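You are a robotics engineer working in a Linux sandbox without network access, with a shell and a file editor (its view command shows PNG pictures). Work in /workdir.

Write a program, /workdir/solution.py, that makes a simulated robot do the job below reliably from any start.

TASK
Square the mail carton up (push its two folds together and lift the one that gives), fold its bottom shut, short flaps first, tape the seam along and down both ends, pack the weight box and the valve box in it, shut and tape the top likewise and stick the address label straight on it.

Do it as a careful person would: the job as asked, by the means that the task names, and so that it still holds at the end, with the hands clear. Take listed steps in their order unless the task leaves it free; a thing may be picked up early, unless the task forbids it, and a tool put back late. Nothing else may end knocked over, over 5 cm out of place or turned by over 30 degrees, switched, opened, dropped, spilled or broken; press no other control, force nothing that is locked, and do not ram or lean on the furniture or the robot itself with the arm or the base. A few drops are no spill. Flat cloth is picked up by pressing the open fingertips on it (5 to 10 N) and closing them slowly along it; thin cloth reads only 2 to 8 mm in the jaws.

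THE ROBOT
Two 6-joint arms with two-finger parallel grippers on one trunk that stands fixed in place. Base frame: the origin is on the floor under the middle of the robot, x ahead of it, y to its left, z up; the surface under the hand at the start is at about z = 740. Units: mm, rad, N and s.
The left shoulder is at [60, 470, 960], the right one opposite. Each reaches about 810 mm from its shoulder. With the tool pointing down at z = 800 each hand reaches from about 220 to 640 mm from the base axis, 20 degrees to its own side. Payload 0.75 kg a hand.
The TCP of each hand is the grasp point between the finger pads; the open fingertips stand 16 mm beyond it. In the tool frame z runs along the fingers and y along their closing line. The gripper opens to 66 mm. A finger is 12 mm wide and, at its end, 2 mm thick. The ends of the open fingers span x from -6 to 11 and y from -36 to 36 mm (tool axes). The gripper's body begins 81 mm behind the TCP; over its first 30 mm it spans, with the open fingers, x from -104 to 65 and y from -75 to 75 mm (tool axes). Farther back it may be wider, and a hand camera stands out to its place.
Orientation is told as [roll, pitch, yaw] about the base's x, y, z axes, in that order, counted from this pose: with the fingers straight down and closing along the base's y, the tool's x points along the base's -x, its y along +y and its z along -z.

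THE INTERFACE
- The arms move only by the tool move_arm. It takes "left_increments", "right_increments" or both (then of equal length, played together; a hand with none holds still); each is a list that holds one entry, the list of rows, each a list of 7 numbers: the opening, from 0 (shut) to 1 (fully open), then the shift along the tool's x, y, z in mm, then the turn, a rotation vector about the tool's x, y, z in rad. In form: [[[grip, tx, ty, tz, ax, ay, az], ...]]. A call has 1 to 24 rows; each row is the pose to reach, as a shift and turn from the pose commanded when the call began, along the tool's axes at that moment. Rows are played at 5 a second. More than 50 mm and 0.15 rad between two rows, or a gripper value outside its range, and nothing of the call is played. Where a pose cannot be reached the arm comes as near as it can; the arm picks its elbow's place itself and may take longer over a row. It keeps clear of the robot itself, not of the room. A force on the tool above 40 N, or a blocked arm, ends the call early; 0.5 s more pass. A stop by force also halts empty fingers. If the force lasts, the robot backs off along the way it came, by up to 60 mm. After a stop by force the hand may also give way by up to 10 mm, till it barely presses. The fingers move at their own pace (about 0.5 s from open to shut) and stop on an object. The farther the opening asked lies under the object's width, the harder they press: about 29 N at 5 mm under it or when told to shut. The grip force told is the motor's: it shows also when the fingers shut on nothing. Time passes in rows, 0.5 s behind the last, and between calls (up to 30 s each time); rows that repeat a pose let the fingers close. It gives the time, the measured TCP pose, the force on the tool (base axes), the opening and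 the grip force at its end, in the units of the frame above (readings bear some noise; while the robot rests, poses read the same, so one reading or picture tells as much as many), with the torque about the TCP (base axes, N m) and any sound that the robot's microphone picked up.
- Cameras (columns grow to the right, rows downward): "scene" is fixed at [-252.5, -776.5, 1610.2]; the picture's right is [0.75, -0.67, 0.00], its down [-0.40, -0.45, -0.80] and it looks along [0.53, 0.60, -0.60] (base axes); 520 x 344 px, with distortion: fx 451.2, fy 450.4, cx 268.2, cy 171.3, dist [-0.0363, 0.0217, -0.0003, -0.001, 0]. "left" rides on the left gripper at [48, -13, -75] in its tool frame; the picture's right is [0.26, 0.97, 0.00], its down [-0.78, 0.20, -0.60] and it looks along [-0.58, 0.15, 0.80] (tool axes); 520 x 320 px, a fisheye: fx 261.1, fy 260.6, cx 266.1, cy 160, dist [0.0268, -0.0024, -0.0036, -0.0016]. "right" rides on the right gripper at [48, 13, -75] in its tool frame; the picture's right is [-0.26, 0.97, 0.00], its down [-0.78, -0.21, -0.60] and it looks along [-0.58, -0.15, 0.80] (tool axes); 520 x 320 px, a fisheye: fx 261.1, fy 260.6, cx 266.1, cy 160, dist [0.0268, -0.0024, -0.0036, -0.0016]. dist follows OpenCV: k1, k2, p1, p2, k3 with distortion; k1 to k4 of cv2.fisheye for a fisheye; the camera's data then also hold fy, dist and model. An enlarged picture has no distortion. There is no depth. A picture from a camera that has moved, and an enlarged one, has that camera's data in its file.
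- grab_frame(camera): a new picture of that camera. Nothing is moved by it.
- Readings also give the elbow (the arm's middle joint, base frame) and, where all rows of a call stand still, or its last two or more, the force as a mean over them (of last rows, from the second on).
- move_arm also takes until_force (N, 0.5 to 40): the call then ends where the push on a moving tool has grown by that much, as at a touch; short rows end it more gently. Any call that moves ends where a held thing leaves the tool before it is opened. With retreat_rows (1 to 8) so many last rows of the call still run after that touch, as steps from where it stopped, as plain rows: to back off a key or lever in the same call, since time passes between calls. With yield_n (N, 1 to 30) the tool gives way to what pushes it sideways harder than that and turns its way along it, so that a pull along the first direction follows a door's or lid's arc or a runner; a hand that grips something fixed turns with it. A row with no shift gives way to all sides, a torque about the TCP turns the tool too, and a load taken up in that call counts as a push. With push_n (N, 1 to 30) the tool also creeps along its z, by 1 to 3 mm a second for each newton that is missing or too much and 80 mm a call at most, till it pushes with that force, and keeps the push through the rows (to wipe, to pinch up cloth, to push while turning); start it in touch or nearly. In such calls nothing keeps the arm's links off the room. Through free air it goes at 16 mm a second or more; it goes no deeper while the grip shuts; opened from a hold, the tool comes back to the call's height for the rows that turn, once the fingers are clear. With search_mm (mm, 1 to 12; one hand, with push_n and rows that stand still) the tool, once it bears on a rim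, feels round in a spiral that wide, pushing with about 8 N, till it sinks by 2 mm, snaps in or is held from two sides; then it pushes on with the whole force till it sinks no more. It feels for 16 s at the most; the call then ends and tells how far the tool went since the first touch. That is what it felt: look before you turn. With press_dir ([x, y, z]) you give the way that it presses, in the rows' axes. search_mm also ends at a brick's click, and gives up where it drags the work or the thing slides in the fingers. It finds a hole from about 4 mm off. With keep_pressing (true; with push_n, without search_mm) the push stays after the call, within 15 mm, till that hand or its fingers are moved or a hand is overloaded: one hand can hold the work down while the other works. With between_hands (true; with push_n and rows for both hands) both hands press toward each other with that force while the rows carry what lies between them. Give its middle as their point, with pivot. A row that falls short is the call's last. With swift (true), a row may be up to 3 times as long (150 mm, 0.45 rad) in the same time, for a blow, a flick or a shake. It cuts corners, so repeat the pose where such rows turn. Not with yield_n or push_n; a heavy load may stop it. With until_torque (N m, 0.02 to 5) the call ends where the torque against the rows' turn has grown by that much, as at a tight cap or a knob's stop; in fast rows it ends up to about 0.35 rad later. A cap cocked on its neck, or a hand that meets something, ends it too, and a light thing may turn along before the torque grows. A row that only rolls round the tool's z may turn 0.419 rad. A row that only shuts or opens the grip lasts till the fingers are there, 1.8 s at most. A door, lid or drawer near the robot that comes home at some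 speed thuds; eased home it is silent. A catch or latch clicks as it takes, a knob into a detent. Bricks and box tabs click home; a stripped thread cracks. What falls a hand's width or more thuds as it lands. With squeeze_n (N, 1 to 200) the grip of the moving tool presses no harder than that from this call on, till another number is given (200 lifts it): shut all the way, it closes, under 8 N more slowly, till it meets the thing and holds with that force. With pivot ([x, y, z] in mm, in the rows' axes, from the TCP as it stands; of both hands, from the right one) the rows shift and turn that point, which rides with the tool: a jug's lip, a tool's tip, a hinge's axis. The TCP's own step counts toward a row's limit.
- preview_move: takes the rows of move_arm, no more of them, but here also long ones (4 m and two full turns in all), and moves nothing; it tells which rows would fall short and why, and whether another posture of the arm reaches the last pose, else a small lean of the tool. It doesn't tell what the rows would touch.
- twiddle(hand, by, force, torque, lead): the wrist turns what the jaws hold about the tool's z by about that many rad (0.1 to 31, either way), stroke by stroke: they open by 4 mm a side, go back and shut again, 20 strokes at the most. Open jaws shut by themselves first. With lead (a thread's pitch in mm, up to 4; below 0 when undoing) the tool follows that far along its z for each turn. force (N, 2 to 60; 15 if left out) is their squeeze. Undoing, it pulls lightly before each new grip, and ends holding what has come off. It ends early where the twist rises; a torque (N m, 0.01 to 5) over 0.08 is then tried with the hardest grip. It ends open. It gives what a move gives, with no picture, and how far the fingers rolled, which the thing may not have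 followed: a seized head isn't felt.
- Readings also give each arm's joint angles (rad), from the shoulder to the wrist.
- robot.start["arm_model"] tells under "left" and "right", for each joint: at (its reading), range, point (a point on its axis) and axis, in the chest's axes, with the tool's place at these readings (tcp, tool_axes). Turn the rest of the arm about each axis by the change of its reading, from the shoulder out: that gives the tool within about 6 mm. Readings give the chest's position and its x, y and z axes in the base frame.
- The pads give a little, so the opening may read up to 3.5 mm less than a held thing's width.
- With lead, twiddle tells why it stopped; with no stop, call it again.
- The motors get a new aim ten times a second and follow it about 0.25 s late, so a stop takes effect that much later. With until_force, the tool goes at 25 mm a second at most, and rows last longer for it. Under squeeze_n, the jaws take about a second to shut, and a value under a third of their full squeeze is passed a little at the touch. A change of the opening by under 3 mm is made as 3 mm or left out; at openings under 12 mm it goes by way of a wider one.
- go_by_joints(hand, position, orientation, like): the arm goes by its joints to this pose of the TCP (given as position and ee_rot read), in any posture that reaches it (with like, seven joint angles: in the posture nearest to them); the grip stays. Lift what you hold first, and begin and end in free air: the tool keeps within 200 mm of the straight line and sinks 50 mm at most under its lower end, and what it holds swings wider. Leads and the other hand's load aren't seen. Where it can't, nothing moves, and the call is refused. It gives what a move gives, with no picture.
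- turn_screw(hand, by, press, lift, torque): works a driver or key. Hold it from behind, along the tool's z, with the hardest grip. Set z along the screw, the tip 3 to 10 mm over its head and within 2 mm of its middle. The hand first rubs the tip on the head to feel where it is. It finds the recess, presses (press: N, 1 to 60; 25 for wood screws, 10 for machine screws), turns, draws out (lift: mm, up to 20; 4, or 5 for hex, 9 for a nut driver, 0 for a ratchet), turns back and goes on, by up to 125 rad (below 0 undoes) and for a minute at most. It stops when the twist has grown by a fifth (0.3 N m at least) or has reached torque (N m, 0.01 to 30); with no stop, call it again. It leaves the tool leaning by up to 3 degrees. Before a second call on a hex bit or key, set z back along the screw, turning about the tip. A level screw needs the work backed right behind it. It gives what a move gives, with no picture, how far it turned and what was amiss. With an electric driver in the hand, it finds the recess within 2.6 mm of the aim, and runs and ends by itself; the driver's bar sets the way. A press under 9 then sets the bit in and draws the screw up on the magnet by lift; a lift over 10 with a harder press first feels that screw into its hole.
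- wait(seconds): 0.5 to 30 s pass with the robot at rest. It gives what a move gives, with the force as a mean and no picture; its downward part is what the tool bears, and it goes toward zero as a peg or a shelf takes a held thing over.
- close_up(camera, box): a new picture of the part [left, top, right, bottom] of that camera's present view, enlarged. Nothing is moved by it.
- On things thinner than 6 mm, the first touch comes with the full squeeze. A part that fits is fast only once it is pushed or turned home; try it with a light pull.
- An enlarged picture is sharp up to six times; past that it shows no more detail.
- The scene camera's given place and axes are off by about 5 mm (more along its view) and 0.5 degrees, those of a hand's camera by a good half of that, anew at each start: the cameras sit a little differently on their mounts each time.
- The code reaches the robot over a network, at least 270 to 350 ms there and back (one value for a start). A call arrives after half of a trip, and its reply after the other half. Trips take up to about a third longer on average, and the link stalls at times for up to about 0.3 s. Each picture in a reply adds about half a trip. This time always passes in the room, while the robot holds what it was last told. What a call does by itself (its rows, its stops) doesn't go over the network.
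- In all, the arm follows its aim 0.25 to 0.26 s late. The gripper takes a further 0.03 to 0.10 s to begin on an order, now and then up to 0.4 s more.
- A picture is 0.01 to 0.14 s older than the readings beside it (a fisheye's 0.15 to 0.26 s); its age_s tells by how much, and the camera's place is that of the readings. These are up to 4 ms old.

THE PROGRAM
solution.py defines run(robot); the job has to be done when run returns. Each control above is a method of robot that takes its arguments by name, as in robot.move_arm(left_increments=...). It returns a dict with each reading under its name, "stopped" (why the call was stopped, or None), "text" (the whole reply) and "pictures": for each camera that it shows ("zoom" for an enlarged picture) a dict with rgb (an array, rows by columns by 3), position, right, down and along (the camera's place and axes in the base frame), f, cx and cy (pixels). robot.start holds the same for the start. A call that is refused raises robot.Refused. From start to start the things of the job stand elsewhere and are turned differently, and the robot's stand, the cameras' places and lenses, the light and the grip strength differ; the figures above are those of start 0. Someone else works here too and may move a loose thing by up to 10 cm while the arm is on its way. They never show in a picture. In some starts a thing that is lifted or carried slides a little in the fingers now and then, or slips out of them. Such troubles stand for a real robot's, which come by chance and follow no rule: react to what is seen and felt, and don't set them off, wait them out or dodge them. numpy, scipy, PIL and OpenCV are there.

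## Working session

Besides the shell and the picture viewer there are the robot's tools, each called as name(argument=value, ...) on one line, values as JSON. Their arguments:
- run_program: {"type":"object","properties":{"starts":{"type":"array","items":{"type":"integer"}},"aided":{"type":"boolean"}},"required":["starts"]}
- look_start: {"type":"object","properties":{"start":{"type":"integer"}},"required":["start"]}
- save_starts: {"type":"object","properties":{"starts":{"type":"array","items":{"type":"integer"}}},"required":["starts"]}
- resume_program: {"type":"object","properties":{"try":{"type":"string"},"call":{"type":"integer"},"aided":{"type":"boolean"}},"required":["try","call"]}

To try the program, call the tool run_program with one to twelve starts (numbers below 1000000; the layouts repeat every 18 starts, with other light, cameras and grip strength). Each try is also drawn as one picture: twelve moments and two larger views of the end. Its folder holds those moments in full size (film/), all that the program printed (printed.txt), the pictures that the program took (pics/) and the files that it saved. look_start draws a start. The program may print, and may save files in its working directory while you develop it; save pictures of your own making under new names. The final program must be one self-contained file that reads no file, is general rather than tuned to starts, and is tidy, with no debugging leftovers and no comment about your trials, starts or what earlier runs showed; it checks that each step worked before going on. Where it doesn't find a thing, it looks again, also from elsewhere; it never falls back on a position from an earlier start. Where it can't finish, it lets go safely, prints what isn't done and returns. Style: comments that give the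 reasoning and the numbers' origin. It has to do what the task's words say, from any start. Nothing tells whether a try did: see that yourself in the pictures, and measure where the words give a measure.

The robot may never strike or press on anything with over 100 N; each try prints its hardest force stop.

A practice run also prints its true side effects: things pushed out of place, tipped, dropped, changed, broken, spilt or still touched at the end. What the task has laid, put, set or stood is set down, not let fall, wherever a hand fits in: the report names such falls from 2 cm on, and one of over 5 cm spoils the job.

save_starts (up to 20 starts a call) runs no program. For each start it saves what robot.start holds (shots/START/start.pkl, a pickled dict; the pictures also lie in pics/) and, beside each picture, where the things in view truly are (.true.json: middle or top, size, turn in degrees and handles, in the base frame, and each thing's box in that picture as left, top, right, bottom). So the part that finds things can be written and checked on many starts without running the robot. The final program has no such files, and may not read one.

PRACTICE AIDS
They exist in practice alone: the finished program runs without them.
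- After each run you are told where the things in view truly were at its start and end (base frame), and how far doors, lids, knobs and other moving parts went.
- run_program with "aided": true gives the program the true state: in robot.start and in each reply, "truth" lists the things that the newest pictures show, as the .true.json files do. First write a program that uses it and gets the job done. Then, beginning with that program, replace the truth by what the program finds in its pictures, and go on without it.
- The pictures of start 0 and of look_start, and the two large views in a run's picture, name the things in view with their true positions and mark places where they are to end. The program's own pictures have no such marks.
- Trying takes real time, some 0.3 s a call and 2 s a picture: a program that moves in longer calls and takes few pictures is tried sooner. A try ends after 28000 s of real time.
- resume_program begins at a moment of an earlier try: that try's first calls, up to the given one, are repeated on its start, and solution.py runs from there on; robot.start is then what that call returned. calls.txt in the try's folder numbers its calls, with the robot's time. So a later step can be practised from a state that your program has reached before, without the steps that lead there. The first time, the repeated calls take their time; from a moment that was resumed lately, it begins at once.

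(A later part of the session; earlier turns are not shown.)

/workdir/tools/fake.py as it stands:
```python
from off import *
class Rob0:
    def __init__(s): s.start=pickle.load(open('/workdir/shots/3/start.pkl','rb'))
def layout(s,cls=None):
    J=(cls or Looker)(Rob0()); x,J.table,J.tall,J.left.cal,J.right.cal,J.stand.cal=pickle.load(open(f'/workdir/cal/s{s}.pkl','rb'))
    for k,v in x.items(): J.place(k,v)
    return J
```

```bash
cd /workdir && cat src/4_paths.py
```

```text
# ---------------------------------------------------------------------------- the paths
# A path is a dict of legs, in order; a leg gives each hand that takes part a list of aims.
# Angles of the carton and its flaps are in degrees.

class Place:
    """An upright frame at a pose x on the table and at a height."""

    def __init__(self, x, z):
        self.p, self.R, self.yaw = vec(x[0], x[1], z), rz(x[2]), x[2]

    def at(self, *point):
        return self.p + self.R @ point

    def local(self, p):
        return self.R.T @ (p - self.p)

    def aim(self, point, R, grip, push=ZERO, tip=TIP):
        """The aim that brings `tip`, a point of the hand, to a point; all given in this frame."""
        return Aim(self.at(*(point - R @ tip)), self.R @ R, grip, self.R @ push)


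def side_on(side, lean):
    """Fingers down and closing along x, the hand leaning out along y, its housing turned in."""
    return rx(-side * lean) @ rz(-side * np.pi / 2) @ DOWN


def both(aim, *rows, **options):
    """A leg in which each hand does the same on its own side."""
    return {name: [aim(side, *row, **options) for row in rows] for name, side in SIDE.items()}


def dragging(x, goal, near):
    """Slides the flat carton to the goal under both hands' fingertips, `near` mm off its middle."""
    def at(t, up=0, force=0):
        carton = Place(x[:3] + (goal[:3] - x[:3]) * t, TABLE)
        # The flat carton is 10 mm thick under the left hand and 15 under the right one.
        return both(lambda side: carton.aim(vec(-near, side * 100, 12.5 - 2.5 * side + up), side_on(side, 0.26),
                                            0.6, -force * UP), ())

    gaping = 2 * WIDE * np.sin(x[3])
    return {'above': at(0, 104 + gaping), 'near': at(0, 10 + gaping), 'press': chained(at(0), at(0, force=9)),
            'drag': chained(*[at(t, force=9) for t in (0.25, 0.5, 0.75, 1)]),
            'off': chained(at(1), at(1, 104 + gaping))}


FOLD_TIPS = {'left': vec(-6, 0, 16), 'right': vec(2, -33, 16)}     # fingertip edges in the folds


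def squaring(x, shift, lean, lower=0):
    """Opens the flat carton and overbends it, so that it springs back to square.

    The card's hinges lie at its inner faces, so each fold ends in a notch. A fingertip sits in
    each, the right one at first `lower` than the notch is thought to be, and they press with
    about 15 N, and less as it opens. The right fold is the one that gives: it is lifted along its
    arc round the front wall, which the left hand lets slide by `shift`, away from the feeder.
    """
    c = Place(x, TABLE)
    fold, start = 116 - shift, np.degrees(x[3]) * (x[3] > 0.12)

    def left(y, z, lean):
        return c.aim(vec(0, y, z + 12 * np.sin(lean)), side_on(1, lean), 0.6, tip=FOLD_TIPS['left'])

    def notch(angle, press, fold=fold, up=0, force=0):
        a, radius = np.radians(angle), 168 - press
        z = max(10, 3 + radius * np.sin(a)) - lower if angle == start else 6 + radius * np.sin(a)
        return c.aim(vec(0, fold - 237.5 - radius * np.cos(a), z + up), rx(0.3) @ DOWN, 1, vec(0, force, 0),
                     FOLD_TIPS['right'])

    def opening(*angles):
        leg = {'left': [], 'right': []}
        for angle in np.maximum(angles, start):
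            y = 116 - shift * np.clip((angle - max(start, 20)) / 70, 0, 1)
            part = np.interp(angle, (8, 30, 60, 90), (1, 0.83, 0.42, 0.17))
            slant = np.interp(angle, (20, 90), (lean, 0.85))      # keeps the housing off the rising wall
            z = np.interp(angle - start, (16, 40), (-4, 1.5))     # on the table only until the fold has given
            press = np.interp(angle, (20, 40, 90), (0, 6, 10)) * (angle > start)
            leg['left'].append(left(y - 12 * part, z, slant))
            leg['right'].append(notch(angle, press, y - 6 * part, force=18 * part))
        return leg

    slant = np.interp(start, (20, 90), (lean, 0.85))
    # The left arm goes first: pushing at full stretch, its joints' friction would read as an overload.
    return {'above': {'left': [left(136, 126, slant)], 'right': [notch(start, 0, 94, 118)]},
            'near': {'left': [left(136, 16, slant)], 'right': [notch(start, 0, 94, 8)]},
            'back up': {'left': [left(130, -3, slant)] + opening(0)['left']},
            'low': {'right': [notch(start, 0, 94, 6), notch(start, 0, 97)]},
            'press': {'right': [notch(start, 0, 110)] + opening(0)['right']},
            'lift': opening(8, 16, 23, 30),
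            'half': opening(40, 50, 60),
            'open': opening(70, 80, 90),
            'pin': {'right': [notch(95, 14, fold + 2)]},
            'leave': {'left': [left(fold + 40, 5, 0.85), left(fold + 50, 92, 0.7)]},
            'over': {'right': [notch(a, np.interp(a, (105, 134), (12, 4))) for a in (100, 106, 113, 120, 127, 134)]},
            'back': {'right': [notch(a, 3) for a in (130, 120, 110, 100, 90)]},
            'off': {'right': [notch(90, -12, fold - 8), notch(90, -70, fold - 50)]}}


def clamp(p, R, gap, rolls, force=0, tilt=0):
    """Both hands' fingertips flat on the end walls of a carton with axes R, in line with p.

    Fingertips slip on card unless they lie flat, or tilt by 0.3 at most towards their camera.
    """
    leg = {}
    for (name, side), roll in zip(SIDE.items(), rolls):
        hand_axes = R @ ry(roll - np.pi / 2) @ rx(side * np.pi / 2) @ ry(-tilt)
        tip = TIP + (6 * min(1, 8 * tilt), 0, 0)
        leg[name] = [Aim(p + R[:, 1] * side * (END + gap) - hand_axes @ tip, hand_axes, 0.9, -side * force * R[:, 1])]
    return leg


def chained(*legs):
    return {name: [aim for leg in legs for aim in leg[name]] for name in legs[0]}


CLAMP = 8         # N; 7 N on flat fingertips lift the empty carton


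def clamped(at, lift, steps, above):
    """Legs of a move with the carton between the hands; at(t, up, gap, force) runs from t 0 to 1."""
    return {'above': at(0, above, 26, 0),
            'near': at(0, 0, 14, 0),
            'press': chained(at(0, 0, 0, 0), at(0, 0, 0, CLAMP)),
            'lift': at(0, lift(0), 0, CLAMP),
            'turn': chained(*[at(t, lift(t), 0, CLAMP) for t in np.arange(1, steps + 1) / steps]),
            'down': at(1, 0, 0, CLAMP),
            'off': chained(at(1, 0, 0, 0), at(1, 0, 12, 0), at(1, 60, 30, 0))}


def standing_up(x, goal):
    """Takes the lying carton between the hands and stands it, bottom up, at the goal."""
    start, end = lying_middle(x)[0], vec(goal[0], goal[1], BOTTOM_UP)

    def at(t, up, gap, force):
        R = rz(x[2] + (goal[2] - x[2]) * t) @ ry((t - 1) * np.pi / 2)
        return clamp(start + (end - start) * t + up * UP + R @ (24, 0, 8), R, gap, (-np.pi / 2,) * 2, force)

    return clamped(at, lambda t: 30 + 25 * np.sin(np.pi * t), 12, 90)


def turning(x, goal, turned):
    """Takes the standing carton to the goal; `turned` is how it stands at first and at last.

    That is 0 for bottom up and 1 for upright; in between its open flaps swing past the robot and
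    the wrists roll from housing up to housing down. They hold 30 mm from the middle and tilt up
    at the end, which keeps the housings off the table.
    """
    hold, over = 30, turned[1] - turned[0]
    x = vec(x[0], x[1], min(x[2], 0.52))      # as far as the right wrist bends; the squeeze aligns the carton

    def at(t, up, gap, force):
        a = np.pi * (turned[0] + over * t)
        pose = x[:3] + (goal[:3] - x[:3]) * t
        z = max((RIM - 1 - hold) * np.cos(a), -(FACE + hold) * np.cos(a)) + (WIDE + CARD) * np.sin(a)
        return clamp(vec(pose[0] + 35 * np.sin(a), pose[1], TABLE + z + up), rz(pose[2]) @ ry(a), gap,
                     (np.pi - 0.3, np.pi), force, np.interp(a, (np.pi / 2, np.pi), (0, 0.27)))

    return clamped(at, lambda t: over * (25 + 30 * np.sin(np.pi * t) ** 2), 2 + 18 * over, 50)


def on_flap(kind, angle, radius, off, force):
    """Outward distance and height of a point on a flap's outer face, and of a push on it."""
    a, out = np.radians(angle), CARD + off
    crease = WIDE if kind == 'long' else LONG
    return (crease - radius * np.sin(a) + out * np.cos(a), DEEP[kind] + radius * np.cos(a) + out * np.sin(a),
            -force * np.cos(a), -force * np.sin(a))


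def folding_short(carton):
    """Folds both short flaps at once, so that the pushes cancel and the light carton stays put.

    A flap comes to rest at 0.6 of the angle it was held at, and the long flaps jam on a short
    one that stands under 84 degrees. So they are bent in to 150.
    """
    def aim(side, angle, force=0, off=0, up=0):
        y, z, push_y, push_z = on_flap('short', angle, np.interp(angle, (70, 110, 147), (55, 50, 54)), off, force)
        # Leaning keeps the two housings apart; deep in, the finger has to be steeper than the flap.
        lean = np.interp(angle, (0, 90, 147), (0.75, 0.58, 0.38) if side > 0 else (0.6, 0.5, 0.28))
        return carton.aim(vec(0, side * y, z + up), side_on(side, lean), 0.6, vec(0, side * push_y, push_z))

    return {'above': both(aim, (0,), off=55, up=30),
            'near': both(aim, (0,), off=22),
            'fold': both(aim, (0, 2), *[(a, 4) for a in (20, 45, 70, 90, 110, 130, 147)]),
            'back': both(aim, (130,), (110,), (80,)),
            'off': both(aim, (45,), off=25, up=60)}


HOLD = 19         # N on the shut flaps; the table then holds the carton against 8 N from the side


def folding_long(carton, start):
    """Folds both long flaps at once from the angle `start`, each with the inner finger of a hand.

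    The leaning fingers first touch the flaps' edges with their flanks, and stick there; with the
    tips 60 mm past each other those two points are in line and do not turn the carton. Then the
    left hand walks over the seam, rocking from one finger to the other, and holds both flaps.
    """
    def aim(side, angle, force=0, off=0, up=0, back=0):
        x, z, push_x, push_z = on_flap('long', angle, np.interp(angle, (0, 20, 70), (FLAP, 75, 57)), 0, force)
        flank, a = np.interp(angle, (0, 20), (1, 0)), np.radians(max(angle, 0))
        x, z = x + 6 * flank + off * np.cos(a), z - 13 * flank + (off + 4) * np.sin(a)
        lean = np.interp(angle, (30, 90), (1.0, 0.85)) if side > 0 else 0.8      # the left one reaches far
        return carton.aim(vec(side * (x + 35), 75 - 30 * side - back, z + up), side_on(side, lean), 1,
                          vec(side * push_x, 0, push_z))

    def stand(finger, x, grip, rock, force=5):
        tip = TIP + (0, finger * (33 * grip + 2), 0)
        return carton.aim(vec(x, 45, DEEP['long'] + CARD + 4), ry(rock) @ side_on(1, 0.85), grip, -force * UP, tip)

    grips = (1, 0.8, 0.6, 0.4, 0.2)
    return {'above': both(aim, (start,), off=14, up=45),
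            'near': both(aim, (start,), off=14),
            'fold': both(aim, *[(a, 5) for a in np.linspace(start, 90, 9)]),
            'apart': {'right': [aim(-1, 90, 6, back=120)]},
            'span': {'left': [stand(-1, 27, grip, -0.1) for grip in grips] + [stand(1, 43, grip, 0.12) for grip in grips[::-1]]
                     + [stand(1, 40, 1, 0, 8), stand(1, 40, 1, 0, HOLD)]},
            'off': {'right': [aim(-1, 90, back=130, up=15), aim(-1, 90, back=205, up=90)]}}


def spreading(carton, most=45):
    """Bends the long top flaps outwards: a hand with a box needs 3 mm more than lies between them."""
    def aim(side, angle, force=0, off=0, up=0):
        x, z, push_x, push_z = on_flap('long', -angle, 68, -CARD - 3 - off, -force)
        return carton.aim(vec(side * x, 60, z + up), side_on(side, 0.8), 0, vec(side * push_x, 0, push_z))

    return {'above': both(aim, (0,), off=14, up=50),
            'near': both(aim, (0,), off=14),
            'fold': both(aim, *[(a, 3) for a in np.linspace(0, most, 6)]),
            'off': chained(both(aim, (20,), off=10), both(aim, (20,), off=10, up=60))}


# A grasp from above: its shift along the box, and the hand's pitch, turn and sideways lean.
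Grasp = namedtuple('Grasp', 'shift pitch turn lean')


def box_aim(name, x, grasp, base, grip):
    """A hand on a box whose bottom is at `base`."""
    R = rz(grasp.turn) @ rx(grasp.lean) @ ry(-grasp.pitch) @ DOWN
    return Place(x, base).aim(vec(grasp.shift, 0, BOXES[name][1][2] - 3), R, grip, tip=ZERO)


def carrying(name, x, goal, grasp, back=0, up=10):
    """Takes a box from x to the goal with the left hand, drawing it `back` towards the robot first.

    Beside the robot's platform the hand has to lean away; the box aligns itself in the jaws.
    """
    def at(x, up, grip=0, lean=0):
        return box_aim(name, x, grasp._replace(lean=lean), TABLE + up, grip)

    free, goal = x - (back, 0, 0), vec(*goal[:2], x[2] + shortest(goal[2] - x[2]))
    lean = grasp.lean
    grip = at(x, 0, 1, lean)
    near = grip._replace(p=grip.p - (28 + 35 * abs(lean)) * grip.R[:, 2])      # in along the fingers
    legs = {'above': [near._replace(p=near.p + 55 * UP)], 'near': [near], 'grip': [grip],
            'lift': [at(x, 8 + 25 * abs(lean), 0, lean)],
            'carry': [*[at(free, z + 25 * abs(lean), 0, lean) for z in (8, up)], at(goal, up), at(goal, 8)],
            'down': [at(goal, -1)], 'off': [at(goal, -1, 1), at(goal, 90, 1)]}
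    return {leg: {'left': aims} for leg, aims in legs.items()}


PACK_GRASP = Grasp(0, 0.15, 0, 0)       # pitched, so that the housing clears the spread flap
OVER_FLAPS = UPRIGHT + RIM + 10


def packing(name, x, carton, base):
    """Takes a box from x and sets it down across the carton's middle.

    The boxes are stacked there because the short flaps' edges swing to 34 mm from the middle.
    """
    x = vec(*x[:2], carton.yaw + shortest(x[2] - carton.yaw))
    inside = (*carton.at(-4, 0, 0)[:2], carton.yaw)
    beside = (*(0.25 * x[:2] + 0.75 * carton.at(0, END + 75, 0)[:2]), carton.yaw)

    def at(x, base, grip=0):
        return box_aim(name, x, PACK_GRASP, base, grip)

    return {'above': {'right': [at(x, TABLE + 70, 1)]},
            'near': {'right': [at(x, TABLE + 28, 1)]},
            'grip': {'right': [at(x, TABLE, 1)]},
            'lift': {'right': [at(x, TABLE + 20)]},
            'carry': {'right': [at(x, TABLE + 60), at(beside, OVER_FLAPS), at(inside, OVER_FLAPS)]},
            'lower': {'right': [at(inside, base + 18)]},
            'down': {'right': [at(inside, base - 1)]},
            'off': {'right': [at(inside, base - 1, 1), at(inside, OVER_FLAPS, 1)]}}


# The gun is too heavy to hold level by friction. It is picked with the hand upright and then let
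# pivot in the jaws until its handle rests against the housing; GUN_HELD is how it then sits:
# the tilt between hand and gun, and the TCP's x, y and z in the gun's frame.
GUN_PICK = vec(0, -42, -17.6, 2)
GUN_HELD = vec(0.87, -52.8, -17.9, -9.8)


def gun_in_hand(held):
    """The gun's origin and axes in the tool frame."""
    R = (ry(-held[0]) @ rx(np.pi)).T
    return -R @ held[1:4], R


def gun_lifting(x, skew=0):
    """The hand may be a little askew; the jaws then turn the gun along."""
    def at(up, grip, tilt=0):
        R = rz(skew) @ ry(-tilt) @ rx(np.pi)
        return {'right': [Place(x, GUN_Z + up).aim(GUN_PICK[1:], R, grip, tip=ZERO)]}

    return {'above': at(110, 0.9), 'near': at(35, 0.9), 'grip': at(0, 0.9),
            'lift': chained(at(25, 0), at(60, 0, 0.25), at(100, 0, 0.5), at(150, 0, 0.75))}


def taping(carton, held, force, tipped=0.9):
    """Rolls tape up the near end wall, along the seam and down the far one, 60 mm on each wall.

    Tape takes only where the roller presses with over 4 N. The roller would catch on the edges,
    so it is lifted round them and pressed on only once it has landed. The gun leans as the arm's
    reach allows; on the far wall it must be `tipped` by 0.9 or more to keep its blade clear.
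    Halfway, when the tape holds the flaps, the left hand makes way and pins the carton beside the seam.
    """
    origin, axes = gun_in_hand(held)
    wall, top = END + ROLLER_R, FACE + ROLLER_R

    def roller(y, z, lean, push_y=0, push_z=0):
        R = rx(-lean) @ np.array([[0, 0, -1], [0, -1, 0], [-1, 0, 0]])
        push = vec(0, push_y, push_z + 2)         # the gun's weight comes to 2 N at the roller
        give = 3 * (push @ R[:, 1]) * R[:, 1] + 0.3 * push       # mm a newton, of the jaws and of the card
        return carton.aim(vec(0, y, z) + give, R @ axes.T, 0, push, origin + axes @ ROLLER)

    def seam(*ys):
        return [roller(y, top, np.interp(y, (-112, -40, 114), (-0.5, 0, 0.75)), 0, -force - 2) for y in ys]

    def pin(up, force=0):
        return carton.aim(vec(70, 70 + up / 3, FACE + 2 + up), ry(0.7) @ side_on(1, 0.7), 0, -force * UP)

    return {'show': {'right': [roller(-240, 15, 0)]},
            'near': {'right': [roller(-160, 3, -0.6)]},
            'touch': {'right': [roller(-wall, 3, -0.6), roller(-wall, 3, -0.6, force)]},
            'up': {'right': [roller(-wall, 42, -0.6, force)]},
            'corner': {'right': [roller(-wall - 3, 42, -0.6), roller(-wall, top + 8, -0.55), roller(-112, top + 8, -0.5),
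                                 roller(-112, top, -0.5), *seam(-112)]},
            'start': {'right': seam(-94, -76, -58, -40)},
            'pin': {'left': [carton.aim(vec(0, 45, FACE + 30), side_on(1, 0.85), 1), pin(25), pin(0), pin(0, HOLD)]},
            'along': {'right': seam(-14, 12, 38, 64, 90, 115)},
            'over': {'right': [roller(115, top, 0.75), roller(124, top + 3, 0.8), roller(wall, top - 3, 0.85),
                               roller(wall + 4, 50, tipped), roller(wall + 4, 39, tipped)]},
            'press': {'right': [roller(wall, 39, tipped), roller(wall, 39, tipped, -force)]},
            'down': {'right': [roller(wall, -1, tipped, -force)]},
            'cut': {'right': [roller(wall, -1, 0.75, -5), roller(wall + 3, -1, 0.62, -5), roller(155, 0, 0.6),
                              roller(155, 40, 0.4), roller(150, 110, 0.2)]},
            'off': {'left': [pin(0), pin(60)], 'right': [roller(100, 130, 0), roller(-150, 130, 0)]}}


def label_aim(edge, point, pitch, skew, grip):
    """The left hand with its fingertips at a point in the frame of the label's free edge."""
    return edge.aim(vec(*point), ry(pitch) @ pinching(skew), grip)


def peeling(x, skew):
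    """Pinches the label's free end, the hand turned by `skew`, and draws it off back and up."""
    edge = Place((*Place(x, 0).at(-LABEL_HALF[0], 0, 0)[:2], x[2]), LABEL_Z)

    def at(grip, *points):
        return {'left': [label_aim(edge, (a, a * np.tan(skew) * (a < -30), z), 0.3, skew, grip) for a, z in points]}

    return {'above': at(0.4, (-40, 60)), 'near': at(0.4, (-20, 2)), 'grip': at(0.4, (PINCH, -3)),
            'lift': at(0, (16, 5), (10, 15), (0, 30), (-20, 60), (-25, 130))}


def labelling(carton, across, skew, deeper=0, aside=0):
    """Lays the label lengthwise on the flap at `across`, its drooping far end first.

    The right hand presses that end and the middle on, the left one lets go, and the right one
    presses the last third. It dabs, since a wipe would drag the carton along.
    """
    far = -LABEL_HALF[0]
    edge = Place((*carton.at(across, far, 0)[:2], carton.yaw - np.pi / 2), carton.p[2] + FACE + 7)

    def left(grip, *points):
        return [label_aim(edge, (deeper - y, aside, z), 0.45, skew, grip) for y, z in points]

    def right(y, up, force=0):
        return carton.aim(vec(across, far + y, FACE + up), side_on(-1, 0.5), 0.5, -force * UP)

    return {'above': {'left': left(0, (70, 110))},
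            'lay': {'left': left(0, (70, 62), (78, 50), (88, 30), (93, 12))},
            'come': {'right': [right(19, 80)]},
            'press': {'right': [right(19, 15), right(19, 0), right(19, 0, 8)]},
            'half': {'left': left(0, (93, 3)), 'right': [right(57, 0, 8)]},
            'open': {'left': left(0.2, (93, 8))},
            'out': {'left': left(0.2, (130, 22), (200, 90))},
            'dab': {'right': [right(57, 0), right(57, 14), right(97, 14), right(97, 0), right(97, 0, 8)]},
            'off': {'right': [right(97, 0), right(97, 60), right(-60, 120)]}}
```

```bash
cd /workdir && cat src/5_plan.py
```

```text
# ---------------------------------------------------------------------------- the planning

REST = {'left': vec(-0.18, -0.28, 1.9, 0, 1.52, -0.18), 'right': vec(-0.32, -0.25, 1.87, 0, 1.52, -0.32)}
Load = namedtuple('Load', 'name points taken')     # its points in the tool frame, and the aim it was taken at
AMPLE = 20        # mm of room beyond which one plan is as good as another


def slack(q):
    """Room left to a straight elbow in mm, and to the joints' ends and a straight wrist at 150 mm a rad."""
    if q is None:
        return -99
    reach = (UPPER + FOREARM) * (1 - np.cos(max(0, q[2] - CRANK) / 2))
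    return min(reach - 1, 150 * min(margin(q) - 0.02, abs(q[4]) - 0.05))


def sampled(aims):
    yield aims[0]
    for a, b in zip(aims, aims[1:]):
        w = turn_of(a.R.T @ b.R)
        n = 1 + int(max(np.linalg.norm(b.p - a.p) / 22, np.linalg.norm(w) / 0.2))
        for t in np.arange(1, n + 1) / n:
            yield Aim(a.p + (b.p - a.p) * t, a.R @ turn(w * t), b.grip)


def bent_over(way):
    """The way with its passages through a straight wrist made by that joint alone; else a load may be refused."""
    points = way[:1]
    for a, b in zip(way, way[1:]):
        if a[4] * b[4] < 0:
            middle = a + (b - a) * a[4] / (a - b)[4]
            points += [np.r_[middle[:4], 0.25 * np.sign(q[4]), middle[5]] for q in (a, b)]
        points.append(b)
    return points


def aims_of(path, name):
    return [aim for leg in path.values() for aim in leg.get(name, [])]


def best(options, room, cost=lambda option: 0, floor=-np.inf, ample=AMPLE):
    """The option with the most room for its cost, and that room.

    room(option, floor) counts up to `ample`, and may give up once it is under the floor.
    """
    options = sorted(options, key=cost)
    check(options, 'there is no free place')
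    top, choice = floor - cost(options[0]), options[0]
    for option in options:
        if top >= ample - cost(option):
            break
        value = min(ample, room(option, top + cost(option))) - cost(option)
        if value > top:
            top, choice = value, option
    return choice, top + cost(choice)


class Planner(Rig):
    """Knows what stands on the table and keeps the hands clear of it."""

    def __init__(self, robot):
        super().__init__(robot)
        self.things = {}                                   # name: shape
        self.loads = {}                                    # hand: what it holds
        self.table = np.zeros(PLAN.shape[:2])              # how far inside the table's edge a cell is
        self.tall = np.full(PLAN.shape[:2], 999.0)         # how far from the leaflet's easel

    def obstacles(self, *but, other=None):
        """The things but those named; with `other`, also the hand that is not that one."""
        hands = [moved(hand(a.name, round(a.grip, 1))[0], a.p, a.R) for a in self.arms.values()
                 if other not in (None, a.name)]
        return joined(PLATFORM, *hands, *[body for name, body in self.things.items() if name not in but])

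    def clearance(self, points, obstacles):
        height = points[:, 2] - TABLE       # the easel is 265 mm tall and leans back by half its height
        easel = np.maximum(on_plan(self.tall, points - np.outer(height, (0.5, 0, 0))), height - 265).min()
        return min(easel, distance(points, obstacles))

    def rehearse(self, name, aims, obstacles=None, load=None, floor=-np.inf):
        """The least room that a hand has along its aims, and the joints it should begin with."""
        arm, poses = self.arms[name], list(sampled(aims))

        def reach(q, floor):
            room = slack(q)
            for pose in poses[1:]:
                if room <= max(floor, -99):
                    break
                before, q = q, arm.joints(pose, q)
                room = min(room, slack(q) if q is not None and np.abs(q - before).max() < 1.5 else -99)
            return min(room, AMPLE)

        first = arm.joints(poses[0])
        if first is None:
            return -99, None
        flipped = arm.joints(poses[0], first * (1, 1, 1, 1, -1, 1) - np.pi * np.sign(first) * (0, 0, 0, 1, 0, 1))
        first, room = best((first, flipped), lambda q, top: reach(q, max(top, floor)))
        for pose in poses if obstacles else ():
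            if room <= floor:
                break
            points = hand(name, round(pose.grip, 1))[1]
            if load is not None and pose.grip == 0:
                points = np.vstack([points, load])
            room = min(room, self.clearance(pose.p + points @ pose.R.T, obstacles))
        return room, first

    def judge(self, paths, obstacles, floor=-np.inf, load=None):
        """The least room on any of the paths; it looks at reach first, which is quicker."""
        room = AMPLE
        for against, path, name in product((None, obstacles), paths, SIDE):
            aims = aims_of(path, name)
            if aims and room > floor:
                room = min(room, self.rehearse(name, aims, against, load, floor)[0])
        return room

    def travel(self, name, goal, grip=None):
        """Swings a hand to an aim or to joint readings by the shortest way that is clear."""
        arm = self.arms[name]
        if isinstance(goal, Aim):
            goal, grip = arm.joints(goal), goal.grip
        check(margin(goal) > 0.02, 'a place is out of reach')
        grip = arm.grip if grip is None else grip
        obstacles = self.obstacles(other=name)
        points = hand(name, round(max(grip, arm.grip), 1))[1]
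        if name in self.loads:
            points = np.vstack([points, self.loads[name].points])

        def room(q):
            p, R = arm.pose(q)
            placed = p + points @ R.T
            return min(self.clearance(placed, obstacles), placed[:, 2].min() - TABLE, 2 * AMPLE)

        def raised(q):
            p, R = arm.pose(q)
            home = unit((arm.shoulder - p) * (1, 1, 0))
            ups = [arm.joints(Aim(p + up * UP + back * home, R), q) for up, back in ((70, 0), (60, 70), (170, 70))]
            return [[]] + [[up] for up in ups if margin(up) > 0.1 and np.abs(up - q).max() < 1.2]

        ends = room(arm.q), room(goal)

        def score(way, floor):
            value = AMPLE
            for a, b in zip(way, way[1:]):
                n = 2 + int(np.abs((b - a) * (3, 3, 3, 1, 1, 1)).max() / 0.2)
                for q in np.linspace(a, b, n)[1:]:
                    # The room asked for grows with the distance from either end, which may be tight.
                    wanted = min(2 * AMPLE, *[e + 40 * np.abs(q - end).max() for e, end in zip(ends, (arm.q, goal))])
                    value = min(value, AMPLE + room(q) - wanted)
                    if value <= floor:
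                        return value
            return value

        ways = [bent_over([arm.q, *a, *via, *b, goal])
                for a, via, b in product(raised(arm.q), ([], [REST[name]]), raised(goal))]
        self.swing(name, best(ways, score, lambda way: np.abs(np.diff(way, axis=0)).max(1).sum())[0][1:], grip)

    def approach(self, path, *names):
        """Brings the hands to their first aims of a path, in wrist postures that last through it."""
        for name in names or SIDE:
            aims = aims_of(path, name)
            if aims:
                room, q = self.rehearse(name, aims)
                check(room > -6, 'a place is out of reach')
                self.travel(name, q, aims[0].grip)
```

```bash
cd /workdir && cat src/1_core.py | sed -n 120,352p
```

```text
        q1 = np.arctan2(w[1], w[0])
        q2 = np.arccos(w[2] / d) - np.arccos((UPPER**2 + d * d - FOREARM**2) / (2 * UPPER * d)) - CRANK
        q3 = np.pi - np.arccos((UPPER**2 + FOREARM**2 - d * d) / (2 * UPPER * FOREARM)) + CRANK
        M = (rz(q1) @ ry(q2 + q3 - np.pi / 2)).T @ R @ FLANGE.T
        bend = np.arccos(np.clip(M[0, 0], -1, 1))
        if near is not None and bend < 0.06:      # straight wrist: the forearm keeps its roll
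            M = rx(-near[3]) @ M
            q5 = np.arctan2(-M[2, 0], M[0, 0])
            M = ry(-q5) @ M
            return vec(q1, q2, q3, near[3], q5, np.arctan2(M[2, 1], M[1, 1]))
        both = [vec(q1, q2, q3, np.arctan2(s * M[1, 0], -s * M[2, 0]), s * bend,
                    np.arctan2(s * M[0, 1], s * M[0, 2])) for s in (1, -1)]
        if near is None:
            return min(both, key=lambda q: abs(q[3]) + 0.3 * abs(q[5]) + 9 * (margin(q) < 0.1))
        return min(both, key=lambda q: np.abs(q - near)[3:].sum())

    def pose(self, q):
        """True TCP and tool axes at the joint readings q."""
        p, R = self.chain(q + self.cal[:6])[:2]
        return p + self.cal[6:9], R

    def joints(self, aim, near=None):
        """Joint readings at which the hand truly is at the aim."""
        q = self.solve(aim.p - self.cal[6:9], aim.R, None if near is None else near + self.cal[:6])
        return None if q is None else q - self.cal[:6]

    def place(self, view):
        """True place and axes of the hand camera when it took the view."""
        p, R = self.pose(view.q)
        return p + R @ (view.origin + self.cal[12:]), R @ turn(self.cal[9:12]) @ view.axes

    def give(self, q, push):
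        """How far the soft joints must be told past q for the hand's tip to exert `push`."""
        p, R, axes, points = self.chain(q)
        return np.einsum('ij,ij->i', axes, np.cross(p + R @ self.tip - points, push)) / 1000 / STIFF

    def lag(self, q, sense):
        """Where the joints come to rest off their command, given the sense each last moved in.

        Friction holds a joint back and the links' weight sags shoulder and elbow; the numbers
        (kg, and mrad per N m) are fitted to commands against readings in free air.
        """
        _, R, axes, points = self.chain(q)
        hand = points[3] + 90 * R[:, 2] - 15 * R[:, 0]
        masses = ((0.8, hand), (0.6, points[3]), (0.9, points[2]))
        shoulder, elbow = (axes[j] @ np.cross(sum(m * (c - points[j]) for m, c in masses), UP) * 9.81e-3
                           for j in (1, 2))
        friction = vec(3.4, 8 + 1.4 * abs(shoulder), 8, 4.3, 4, 4.8)
        return -(sense * friction + vec(0, 2.45 * shoulder, 1.15 * elbow, 0, 0, 0)) / 1000

    def read(self, reply):
        name = self.name
        self.told = (np.array(reply[name + '_position']),
                     Rotation.from_euler('xyz', reply[name + '_ee_rot']).as_matrix() @ DOWN)
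        q = np.delete(reply[name + '_joint angles'], 2) * self.signs      # the third of the seven is fixed
        fine = self.solve(*self.told, q)                      # the pose has more digits
        self.now = fine if fine is not None and np.abs(fine - q).max() < 0.02 else q
        self.gap = reply[name + '_finger_gap']

    def restart(self, sense=np.zeros(6)):
        """Takes the arm as it stands for its aim. After a stop the robot does the same."""
        self.q, self.sense, self.push, self.bias = self.now.copy(), sense, ZERO, np.zeros(6)
        self.sent = self.chain(self.q - self.lag(self.q, sense))[:2]

    @property
    def aim(self):
        return Aim(*self.pose(self.q), self.grip, self.push)

    @property
    def p(self):
        return self.pose(self.now)[0]

    @property
    def R(self):
        return self.pose(self.now)[1]

    def point(self, point=TIP):
        """Where a point of the hand is."""
        return self.p + self.R @ point


def margin(q):
    """How far the joints are from the ends of their ranges."""
    return -1.0 if q is None else np.minimum(q - LOW, HIGH - q).min()


class Rig:
    """Moves both arms to true poses in the base frame."""

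    def __init__(self, robot):
        self.robot = robot
        self.arms = {name: Arm(name) for name in SIDE}
        self.left, self.right = self.arms.values()
        self.trail = {}           # hand: the rows that it has played since a point to go back to
        self.take(robot.start)
        for arm in self.arms.values():
            arm.restart()
            arm.sent = (arm.sent[0], DOWN)

    def take(self, reply):
        if 'left_position' in reply:
            for arm in self.arms.values():
                arm.read(reply)
        return reply

    def wait(self, seconds):
        self.take(self.robot.wait(seconds=seconds))

    def play(self, tracks, **options):
        """Plays, for each hand, a list of (joints, opening, push); the lists are equally long."""
        arms = [self.arms[name] for name in tracks]
        last = [(a.q + a.give(a.q, a.push), a.sense, a.sent) for a in arms]
        rows = []
        for points in zip(*tracks.values()):
            goal = []
            for a, (q, _, push), (before, sense, _) in zip(arms, points, last):
                q = q + a.give(q, push)
                sense = np.clip(sense + (q - before) / 0.002, -1, 1)
                goal.append((q, sense, a.chain(q - a.lag(q, sense) - a.bias)[:2]))
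            legs = [(*old[2], new[2][0] - old[2][0], turn_of(old[2][1].T @ new[2][1]))
                    for old, new in zip(last, goal)]
            n = 1 + int(max(max(np.linalg.norm(d) / 49, np.linalg.norm(w) / 0.147) for _, _, d, w in legs))
            rows += [[((p + d * i / n, R @ turn(w * i / n)), new[1], *point)
                      for (p, R, d, w), new, point in zip(legs, goal, points)] for i in range(1, n + 1)]
            last = goal
        for first in range(0, len(rows), 24):
            part = rows[first:first + 24]
            for k, a in enumerate(arms):
                p0, R0 = a.sent
                options[a.name + '_increments'] = [[
                    np.r_[grip, R0.T @ (p - p0), turn_of(R0.T @ R)].tolist()
                    for (p, R), _, _, grip, _ in (row[k] for row in part)]]
            reply = self.take(self.robot.move_arm(**options))
            if reply['stopped']:
                gaps = [sum(np.abs(r[2] - a.now).max() for a, r in zip(arms, row)) for row in part]
                part = part[:np.argmin(gaps) + 1]
            for k, a in enumerate(arms):
                a.sent, a.sense, a.q, a.grip, a.push = part[-1][k]
                self.trail.get(a.name, []).extend(row[k][2:] for row in part)
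            self.go_on(reply)

    def go_on(self, reply):
        if reply['stopped']:
            for arm in self.arms.values():
                arm.restart()
            raise Trouble('an arm was stopped on its way')

    def mark(self, *names):
        self.trail = {name: [(self.arms[name].q, self.arms[name].grip, self.arms[name].push)] for name in names}

    def retrace(self):
        """Goes back to the mark the way it came, which is known to be clear."""
        trail, self.trail = self.trail, {}
        if trail:
            rows = max(map(len, trail.values()))
            self.play({name: track[::-1] + track[:1] * (rows - len(track)) for name, track in trail.items()})

    def move(self, paths, step=20, twist=0.12, hold=0, **options):
        """Moves in straight lines through lists of aims, at most `step` mm and `twist` rad a row."""
        paths = {name: [path] if isinstance(path, Aim) else path for name, path in paths.items()}
        here = {name: self.arms[name].aim for name in paths}
        tracks = {name: [(self.arms[name].q,)] for name in paths}
        for aims in zip(*paths.values()):
            legs = {name: (here[name], aim if aim.grip is not None else aim._replace(grip=here[name].grip),
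                           turn_of(here[name].R.T @ aim.R)) for name, aim in zip(paths, aims)}
            n = int(np.ceil(max(max(np.linalg.norm(b.p - a.p) / step, np.linalg.norm(w) / twist,
                                    np.linalg.norm(b.push - a.push) / 4, 1) for a, b, w in legs.values())))
            for name, (a, b, w) in legs.items():
                for t in np.arange(1, n + 1) / n:
                    before = tracks[name][-1][0]
                    q = self.arms[name].joints(Aim(a.p + (b.p - a.p) * t, a.R @ turn(w * t)), before)
                    check(margin(q) > 0.02 and np.abs(q - before).max() < 1, 'a place is out of reach')
                    tracks[name].append((q, b.grip, a.push + (b.push - a.push) * t))
                here[name] = b
        self.play({name: track[1:] + track[-1:] * hold for name, track in tracks.items()}, **options)

    def swing(self, name, way, grip):
        """Goes joint by joint, through free air, along a list of joint readings."""
        track = []
        for start, goal in zip([self.arms[name].q, *way], way):
            if start[4] * goal[4] < 0:    # rows are poses, and the robot stalls on those with a straight wrist
                self.play({name: track})
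                self.flip(name, goal)
                track = []
            else:
                n = 1 + int(np.abs((goal - start) / (0.07, 0.07, 0.07, 0.12, 0.12, 0.14)).max())
                track += [(q, grip, ZERO) for q in np.linspace(start, goal, n + 1)[1:]]
        self.play({name: track})
        self.arrive(name)

    def flip(self, name, q):
        """Bends the wrist over to its other side."""
        arm = self.arms[name]
        p, R = arm.chain(q)[:2]
        reply = self.take(self.robot.go_by_joints(
            hand=name, position=p.tolist(), orientation=Rotation.from_matrix(R @ DOWN).as_euler('xyz').tolist(),
            like=np.insert(q * arm.signs, 2, 0).tolist()))
        self.go_on(reply)
        arm.q, arm.sent, arm.bias = q, (p, R), np.zeros(6)

    def arrive(self, *names):
        """Near its own body the robot falls short without a word and counts on from there."""
        for name in names:
            arm = self.arms[name]
            aim, q = arm.aim, arm.q
            if np.linalg.norm(arm.p - aim.p) > 14 or np.linalg.norm(turn_of(arm.R.T @ aim.R)) > 0.06:
                arm.restart(arm.sense)
                check(np.abs(q - arm.q).max() < 0.3, 'an arm fell short')
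                self.play({name: [(arm.q + (q - arm.q) * t, arm.grip, ZERO) for t in (.25, .5, .75, 1)]})
                check(np.linalg.norm(arm.p - aim.p) < 14, 'an arm fell short')

    def settle(self, *names, within=1.5):
        """Works off what the hands stand off their aims. Only in free air: a touch would be learnt."""
        self.arrive(*names)
        for _ in range(4):
            tracks = {}
            for name in names:
                arm = self.arms[name]
                aim = arm.aim
                if max(np.linalg.norm(arm.p - aim.p), 80 * np.linalg.norm(turn_of(arm.R.T @ aim.R))) < within:
                    continue
                error = arm.q - arm.now
                off = np.abs(error) > 0.0012 * within
                # A joint that has to turn back first crosses its friction band, which lag() adds.
                gain = np.where(np.sign(error) * arm.sense > 0.5, 0.9, 0.4)
                arm.bias = np.where(off, np.clip(arm.bias - gain * error, -0.025, 0.025), arm.bias)
                arm.sense = np.where(off, np.sign(error), arm.sense)
                tracks[name] = [(arm.q, arm.grip, arm.push)]
            if not tracks:
                return
            self.play(tracks)
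```

```bash
cd /workdir && cat tools/l2.sh tools/sum.sh tools/unf.py tools/res.py; ls -d */ ; ls tries 2>/dev/null | tail -12
```

```text
#!/bin/bash
# l2.sh RUN START CALL1 CALL2 [cols]: compact log window
awk -v a=$3 -v b=$4 '/^[0-9]+ /{n=$1} n>=a && n<=b' /workdir/runs/$1_start$2/log.txt | grep -vE '^[0-9]+ [0-9]+ (grab|clos)' | sed -E 's/ g6[56]\.[0-9]//g; s/attempt:[0-9]+\///; s/\/follow:[0-9]+//; s/ (bb|bt|fb|ft|lb|lt|rb|rt)-?[01]\b//g; s/ FAR q[^|]*(STOPPED)/ \1/; s/ FAR q[^|]*//; s/stopped in row/row/' | cut -c1-${5:-170}
#!/bin/bash
# sum.sh RUN [regex] : the marked lines of each start's log
for d in $(ls -d /workdir/runs/$1_*/ | sort -V); do echo "## $(basename $d)"; grep -E "${2:-TROUBLE|FAILED|Error|STOPPED|END}" $d/log.txt | cut -c1-${3:-200}; done
"""unf.py RUN n1,n2.. : unfolded near wall / top / far wall of each view, pose from the truth"""
from off import *
def kpose(new):
    P=[];Q=[]
    for k,t in new.items():
        w=k.split()
        if k=='mail carton': P.append(vec(0,0,-86.75)); Q.append(t['centre'])
        elif w[:2]==['mail','carton'] and w[2]!='inside':
            p={'left':vec(0,121.75,0),'right':vec(0,-121.75,0),'front':vec(0,0,-86.75),'back':vec(0,0,86.75)}[w[2]]
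            if w[3]=='wall': P.append(p); Q.append(t['centre'])
            else: P.append(p+vec((47 if p[1] else 51)*(1 if w[3]=='top' else -1),0,0)); Q.append(t['pivot'])
    P,Q=np.array(P),np.array(Q); R=Rotation.align_vectors(Q-Q.mean(0),P-P.mean(0))[0].as_matrix()
    return Q.mean(0)-R@P.mean(0),R
def unfold(v,c,half=70):
    s,x=np.meshgrid(np.arange(-END-110,END+110),np.arange(-half,half)); s=s.ravel()
    P=np.column_stack([x.ravel(),np.clip(s,-END,END),FACE-np.maximum(abs(s)-END,0)]); N=np.where((abs(s)>END)[:,None],np.outer(np.sign(s),(0,1,0)),UP)@c.R.T
    P=c.p+P@c.R.T; uv,ok=v.pixels(P); ok&=(unit(v.place()[0]-P)*N).sum(1)>.1
    o=cv2.remap(v.rgb,*np.float32(uv.T).reshape(2,2*half,-1),cv2.INTER_LINEAR)*ok.reshape(2*half,-1,1).astype(np.uint8)
    for k in (110,int(110+2*END)): o[:8,k]=o[-8:,k]=255
    for k in range(0,110,20): o[:4,110-k]=o[:4,int(110+2*END)+k]=255
    return o
if __name__=='__main__':
    ims=[]
    for run,ns in zip(sys.argv[1::2],sys.argv[2::2]):
        V,M,T=load(run,ns=eval('['+ns+']')); new={}
        for v in V: new.update(v.truth)
        p,R=kpose(new); y=R[:,1]; x=np.r_[p[:2],shortest(np.arctan2(-y[0],y[1])),0,[1.57]*3]; h=UPRIGHT if p[2]<830 else BOTTOM_UP
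        f=fit(V,lambda x:[standing(x,h)],x,np.r_[ANYWHERE,.05,.01,.01,.01]); ims+=[unfold(v,Place(f.x,h)) for v in V]
    ims+=[ims[0]*0]*(-len(ims)%3); cv2.imwrite('/workdir/pics/m.png',np.vstack([np.hstack(ims[i:i+3]) for i in range(0,len(ims),3)])[...,::-1])
import sys; sys.path.insert(0,'/workdir/tools')
from fake import *
def resume(run,step,cls=Job):
    i,(d,arms,cal),n=pickle.loads(pickle.load(open(f'/workdir/runs/{run}/marks.pkl','rb'))[step])
    J=cls(Rob0()); J.__dict__.update(d); J.stand.cal=cal; J.things={k:Shape(*v) for k,v in J.things.items()}
    for h,a in J.arms.items(): a.__dict__.update(arms[h])
    return J
if __name__=='__main__':
    class S(Job):
        def swing(s,name,way,grip):
            print(name,D(s.arms[name].q).round(),[D(q).round() for q in way]); raise SystemExit
    J=resume('073_start10',4,S); print(D(J.right.q).round()); J.stand_up()
cal/
pics/
runs/
shots/
src/
start0/
tools/
```

```bash
cd /workdir && grep -nE "TROUBLE|FAILED|STOPPED|END|MARK|STEP|^== " runs/083_start40/log.txt | cut -c1-190 | head -50; head -5 runs/083_start40/log.txt | cut -c1-250; sed -n 120,192p src/6_look.py
```

```text
346:@ TROUBLE the tape did not take all along ['seal:444', 'check:-1511']
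573:505 1145 put_inside:158/follow:31 r[353 11 784] e[0 0 0] F[-6 -12 -3] g54.4 STOPPED stopped in row 5 (right hand): the force on the tool passed its limit at 40 N (the reading
574:@ TROUBLE an arm was stopped on its way ['pack:135', 'put_inside:158', 'follow:31', 'move:-1246', 'play:-1281', 'go_on:-1275']
608:534 1201 put_inside:158/follow:31 r[351 14 784] e[0 0 0] F[-8 -15 -3] g54.4 STOPPED stopped in row 5 (right hand): the force on the tool passed its limit at 40 N (the reading
609:@ TROUBLE an arm was stopped on its way ['pack:135', 'put_inside:158', 'follow:31', 'move:-1246', 'play:-1281', 'go_on:-1275']
645:565 1261 put_inside:158/follow:31 r[349 13 785] e[0 0 0] F[-6 -11 -3] g54.4 STOPPED stopped in row 5 (right hand): the force on the tool passed its limit at 40 N (the reading
646:@ TROUBLE an arm was stopped on its way ['pack:135', 'put_inside:158', 'follow:31', 'move:-1246', 'play:-1281', 'go_on:-1275']
907:@ TROUBLE the tape did not take all along ['seal:444', 'check:-1511']
954:833 1808 take_gun:366/follow:31 r[436 -531 815] e[0 0 0] F[0 0 1] g0.0 STOPPED stopped in row 7 (right hand): the held thing left the tool; the commanded pose is now the
955:@ TROUBLE an arm was stopped on its way ['seal:440', 'take_gun:366', 'follow:31', 'move:-1246', 'play:-1281', 'go_on:-1275']
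1046:@ TROUBLE the tape did not take all along ['seal:444', 'check:-1511']
1191:@ TROUBLE the tape did not take all along ['seal:444', 'check:-1511']
1261:@ TROUBLE a place is out of reach ['seal:441', 'tape:428', 'follow:31', 'move:-1249', 'check:-1511']
1271:===== FAILED
1273:===== END
===== 0 find the things cpu 0
1 3 attempt:607/begin:534 l[332 420 1047] e[2 -1 -3] F[7 -1 4] g65.9 | C[490, -65, 742] y0 t0 bb0 bt0 fb0 ft0 lb0 lt0 lw2
2 7 attempt:607/begin:534 r[331 -558 1047] e[1 1 -4] F[8 -2 3] g65.9 | C[490, -65, 742] y0 t0 bb0
3 7 grab:scene attempt:607/begin:534
4 13 attempt:607/begin:534 l[401 331 1076] e[0 2 -3] F[-8 0 -4] g65.9
        if room > 5:
            self.travel(name, aim(option))

    def locate(self, name, hands, guesses=()):
        """Fits a thing, about where it was, to new pictures from the hands and the scene camera."""
        x = self.x[name]
        point, radius = bounds(self.model(name)(x))
        self.views = [self.view(hand_name) for hand_name in hands] + [self.close_up(point, radius + 60)]
        spread = np.r_[ANYWHERE, (0.06, 0.1, 0.4, 0.4) if self.height else (0.4,)][:len(x)]
        return find(self.views, self.model(name), [x, *guesses], spread)

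    def look(self, name, *hands, stay=()):
        """Finds a thing anew, from outlooks of some hands and from where others `stay`."""
        x = self.x[name]
        point, radius = bounds(self.model(name)(x))
        for hand_name in hands:
            self.outlook(hand_name, point, 200 + radius)
        # Card springs back by more or less than expected, so several angles are tried.
        guesses = {3: [], 4: [np.r_[x[:3], a] for a in (0.035, 0.5, 1, 1.5)],
                   7: [np.r_[x[:5], a, a] for a in (-0.4, 0, 0.9, 1.55)]}[len(x)]
        found = self.locate(name, hands + stay, guesses)
        check(sure(found), f'the {name} is not to be seen')
        self.place(name, found.x)
        return self.x[name]

    def glance(self, name, *hands):
        """A last look from where the hands are, since someone may have moved the thing.

        Such pictures may show little of it, so they count as far as they are sure: against 1.5 mm
        and 1 degree for what was known before.
        """
        x, found = self.x[name], self.locate(name, hands)
        change = found.x - x
        check(found.points > 40 and found.wrong < 0.2, f'the {name} is not to be seen')
        if np.linalg.norm(change[:2]) > 12 or abs(change[2]) > 0.12:
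            self.place(name, found.x)
            raise Trouble(f'the {name} has moved')
        self.place(name, x + change / (1 + (found.sigma / np.r_[1.5, 1.5, [0.017] * (len(x) - 2)]) ** 2))
        return self.x[name]

    def lies_inside(self, name):
        """Whether a box's colour shows in the open carton. Its top covers 0.12 or more of the places tested."""
        carton = Place(self.x['carton'], TABLE + 60)
        self.outlook('right', carton.p, 300)
        view = self.view('right')
        places = np.array([carton.at(x, y, 0) for x, y in product(range(-70, 71, 10), range(-90, 91, 10))])
        return view.sample(view.mask[BOXES[name][0]], places).mean() > 0.04

    def tape_lies(self):
        """Whether the strip is unbroken, as far as it can be seen: 60 mm on each wall and the seam.

        The tape's log ratio of blue to green is 0.16 or more under that of the card beside it.
        """
        carton = Place(self.x['carton'], self.height)
        self.outlook('right', carton.at(0, -190, 0), 330)
        carton = Place(self.look('carton', 'left', stay=('right',)), self.height)
        along = (np.arange(18) - 8.5) * 20.5
        normals = np.where(np.abs(along[:, None]) > END, np.outer(np.sign(along), carton.R[:, 1]), UP)

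        def shade(view, *across):
            rows = []
            for x, shift in product(across, (-4, 4)):
                points = np.array([carton.at(x, np.clip(y, -END, END), FACE - max(abs(y) - END, 0))
                                   for y in along + shift])
                ratio = view.sample(view.hue[..., 1], points)
                facing = (unit(view.place()[0] - points) * normals).sum(1) > 0.2
                rows.append(np.where(facing & (ratio < -0.15), ratio, np.nan))      # else something hides it
            return np.mean(rows, 0)

        contrast = np.fmin.reduce([shade(view, -13, 13) - np.fmax(shade(view, -42, -36), shade(view, 36, 42))
                                   for view in self.views])
        return (contrast < -0.08).sum() >= 12 and not (contrast >= -0.08).any()
```

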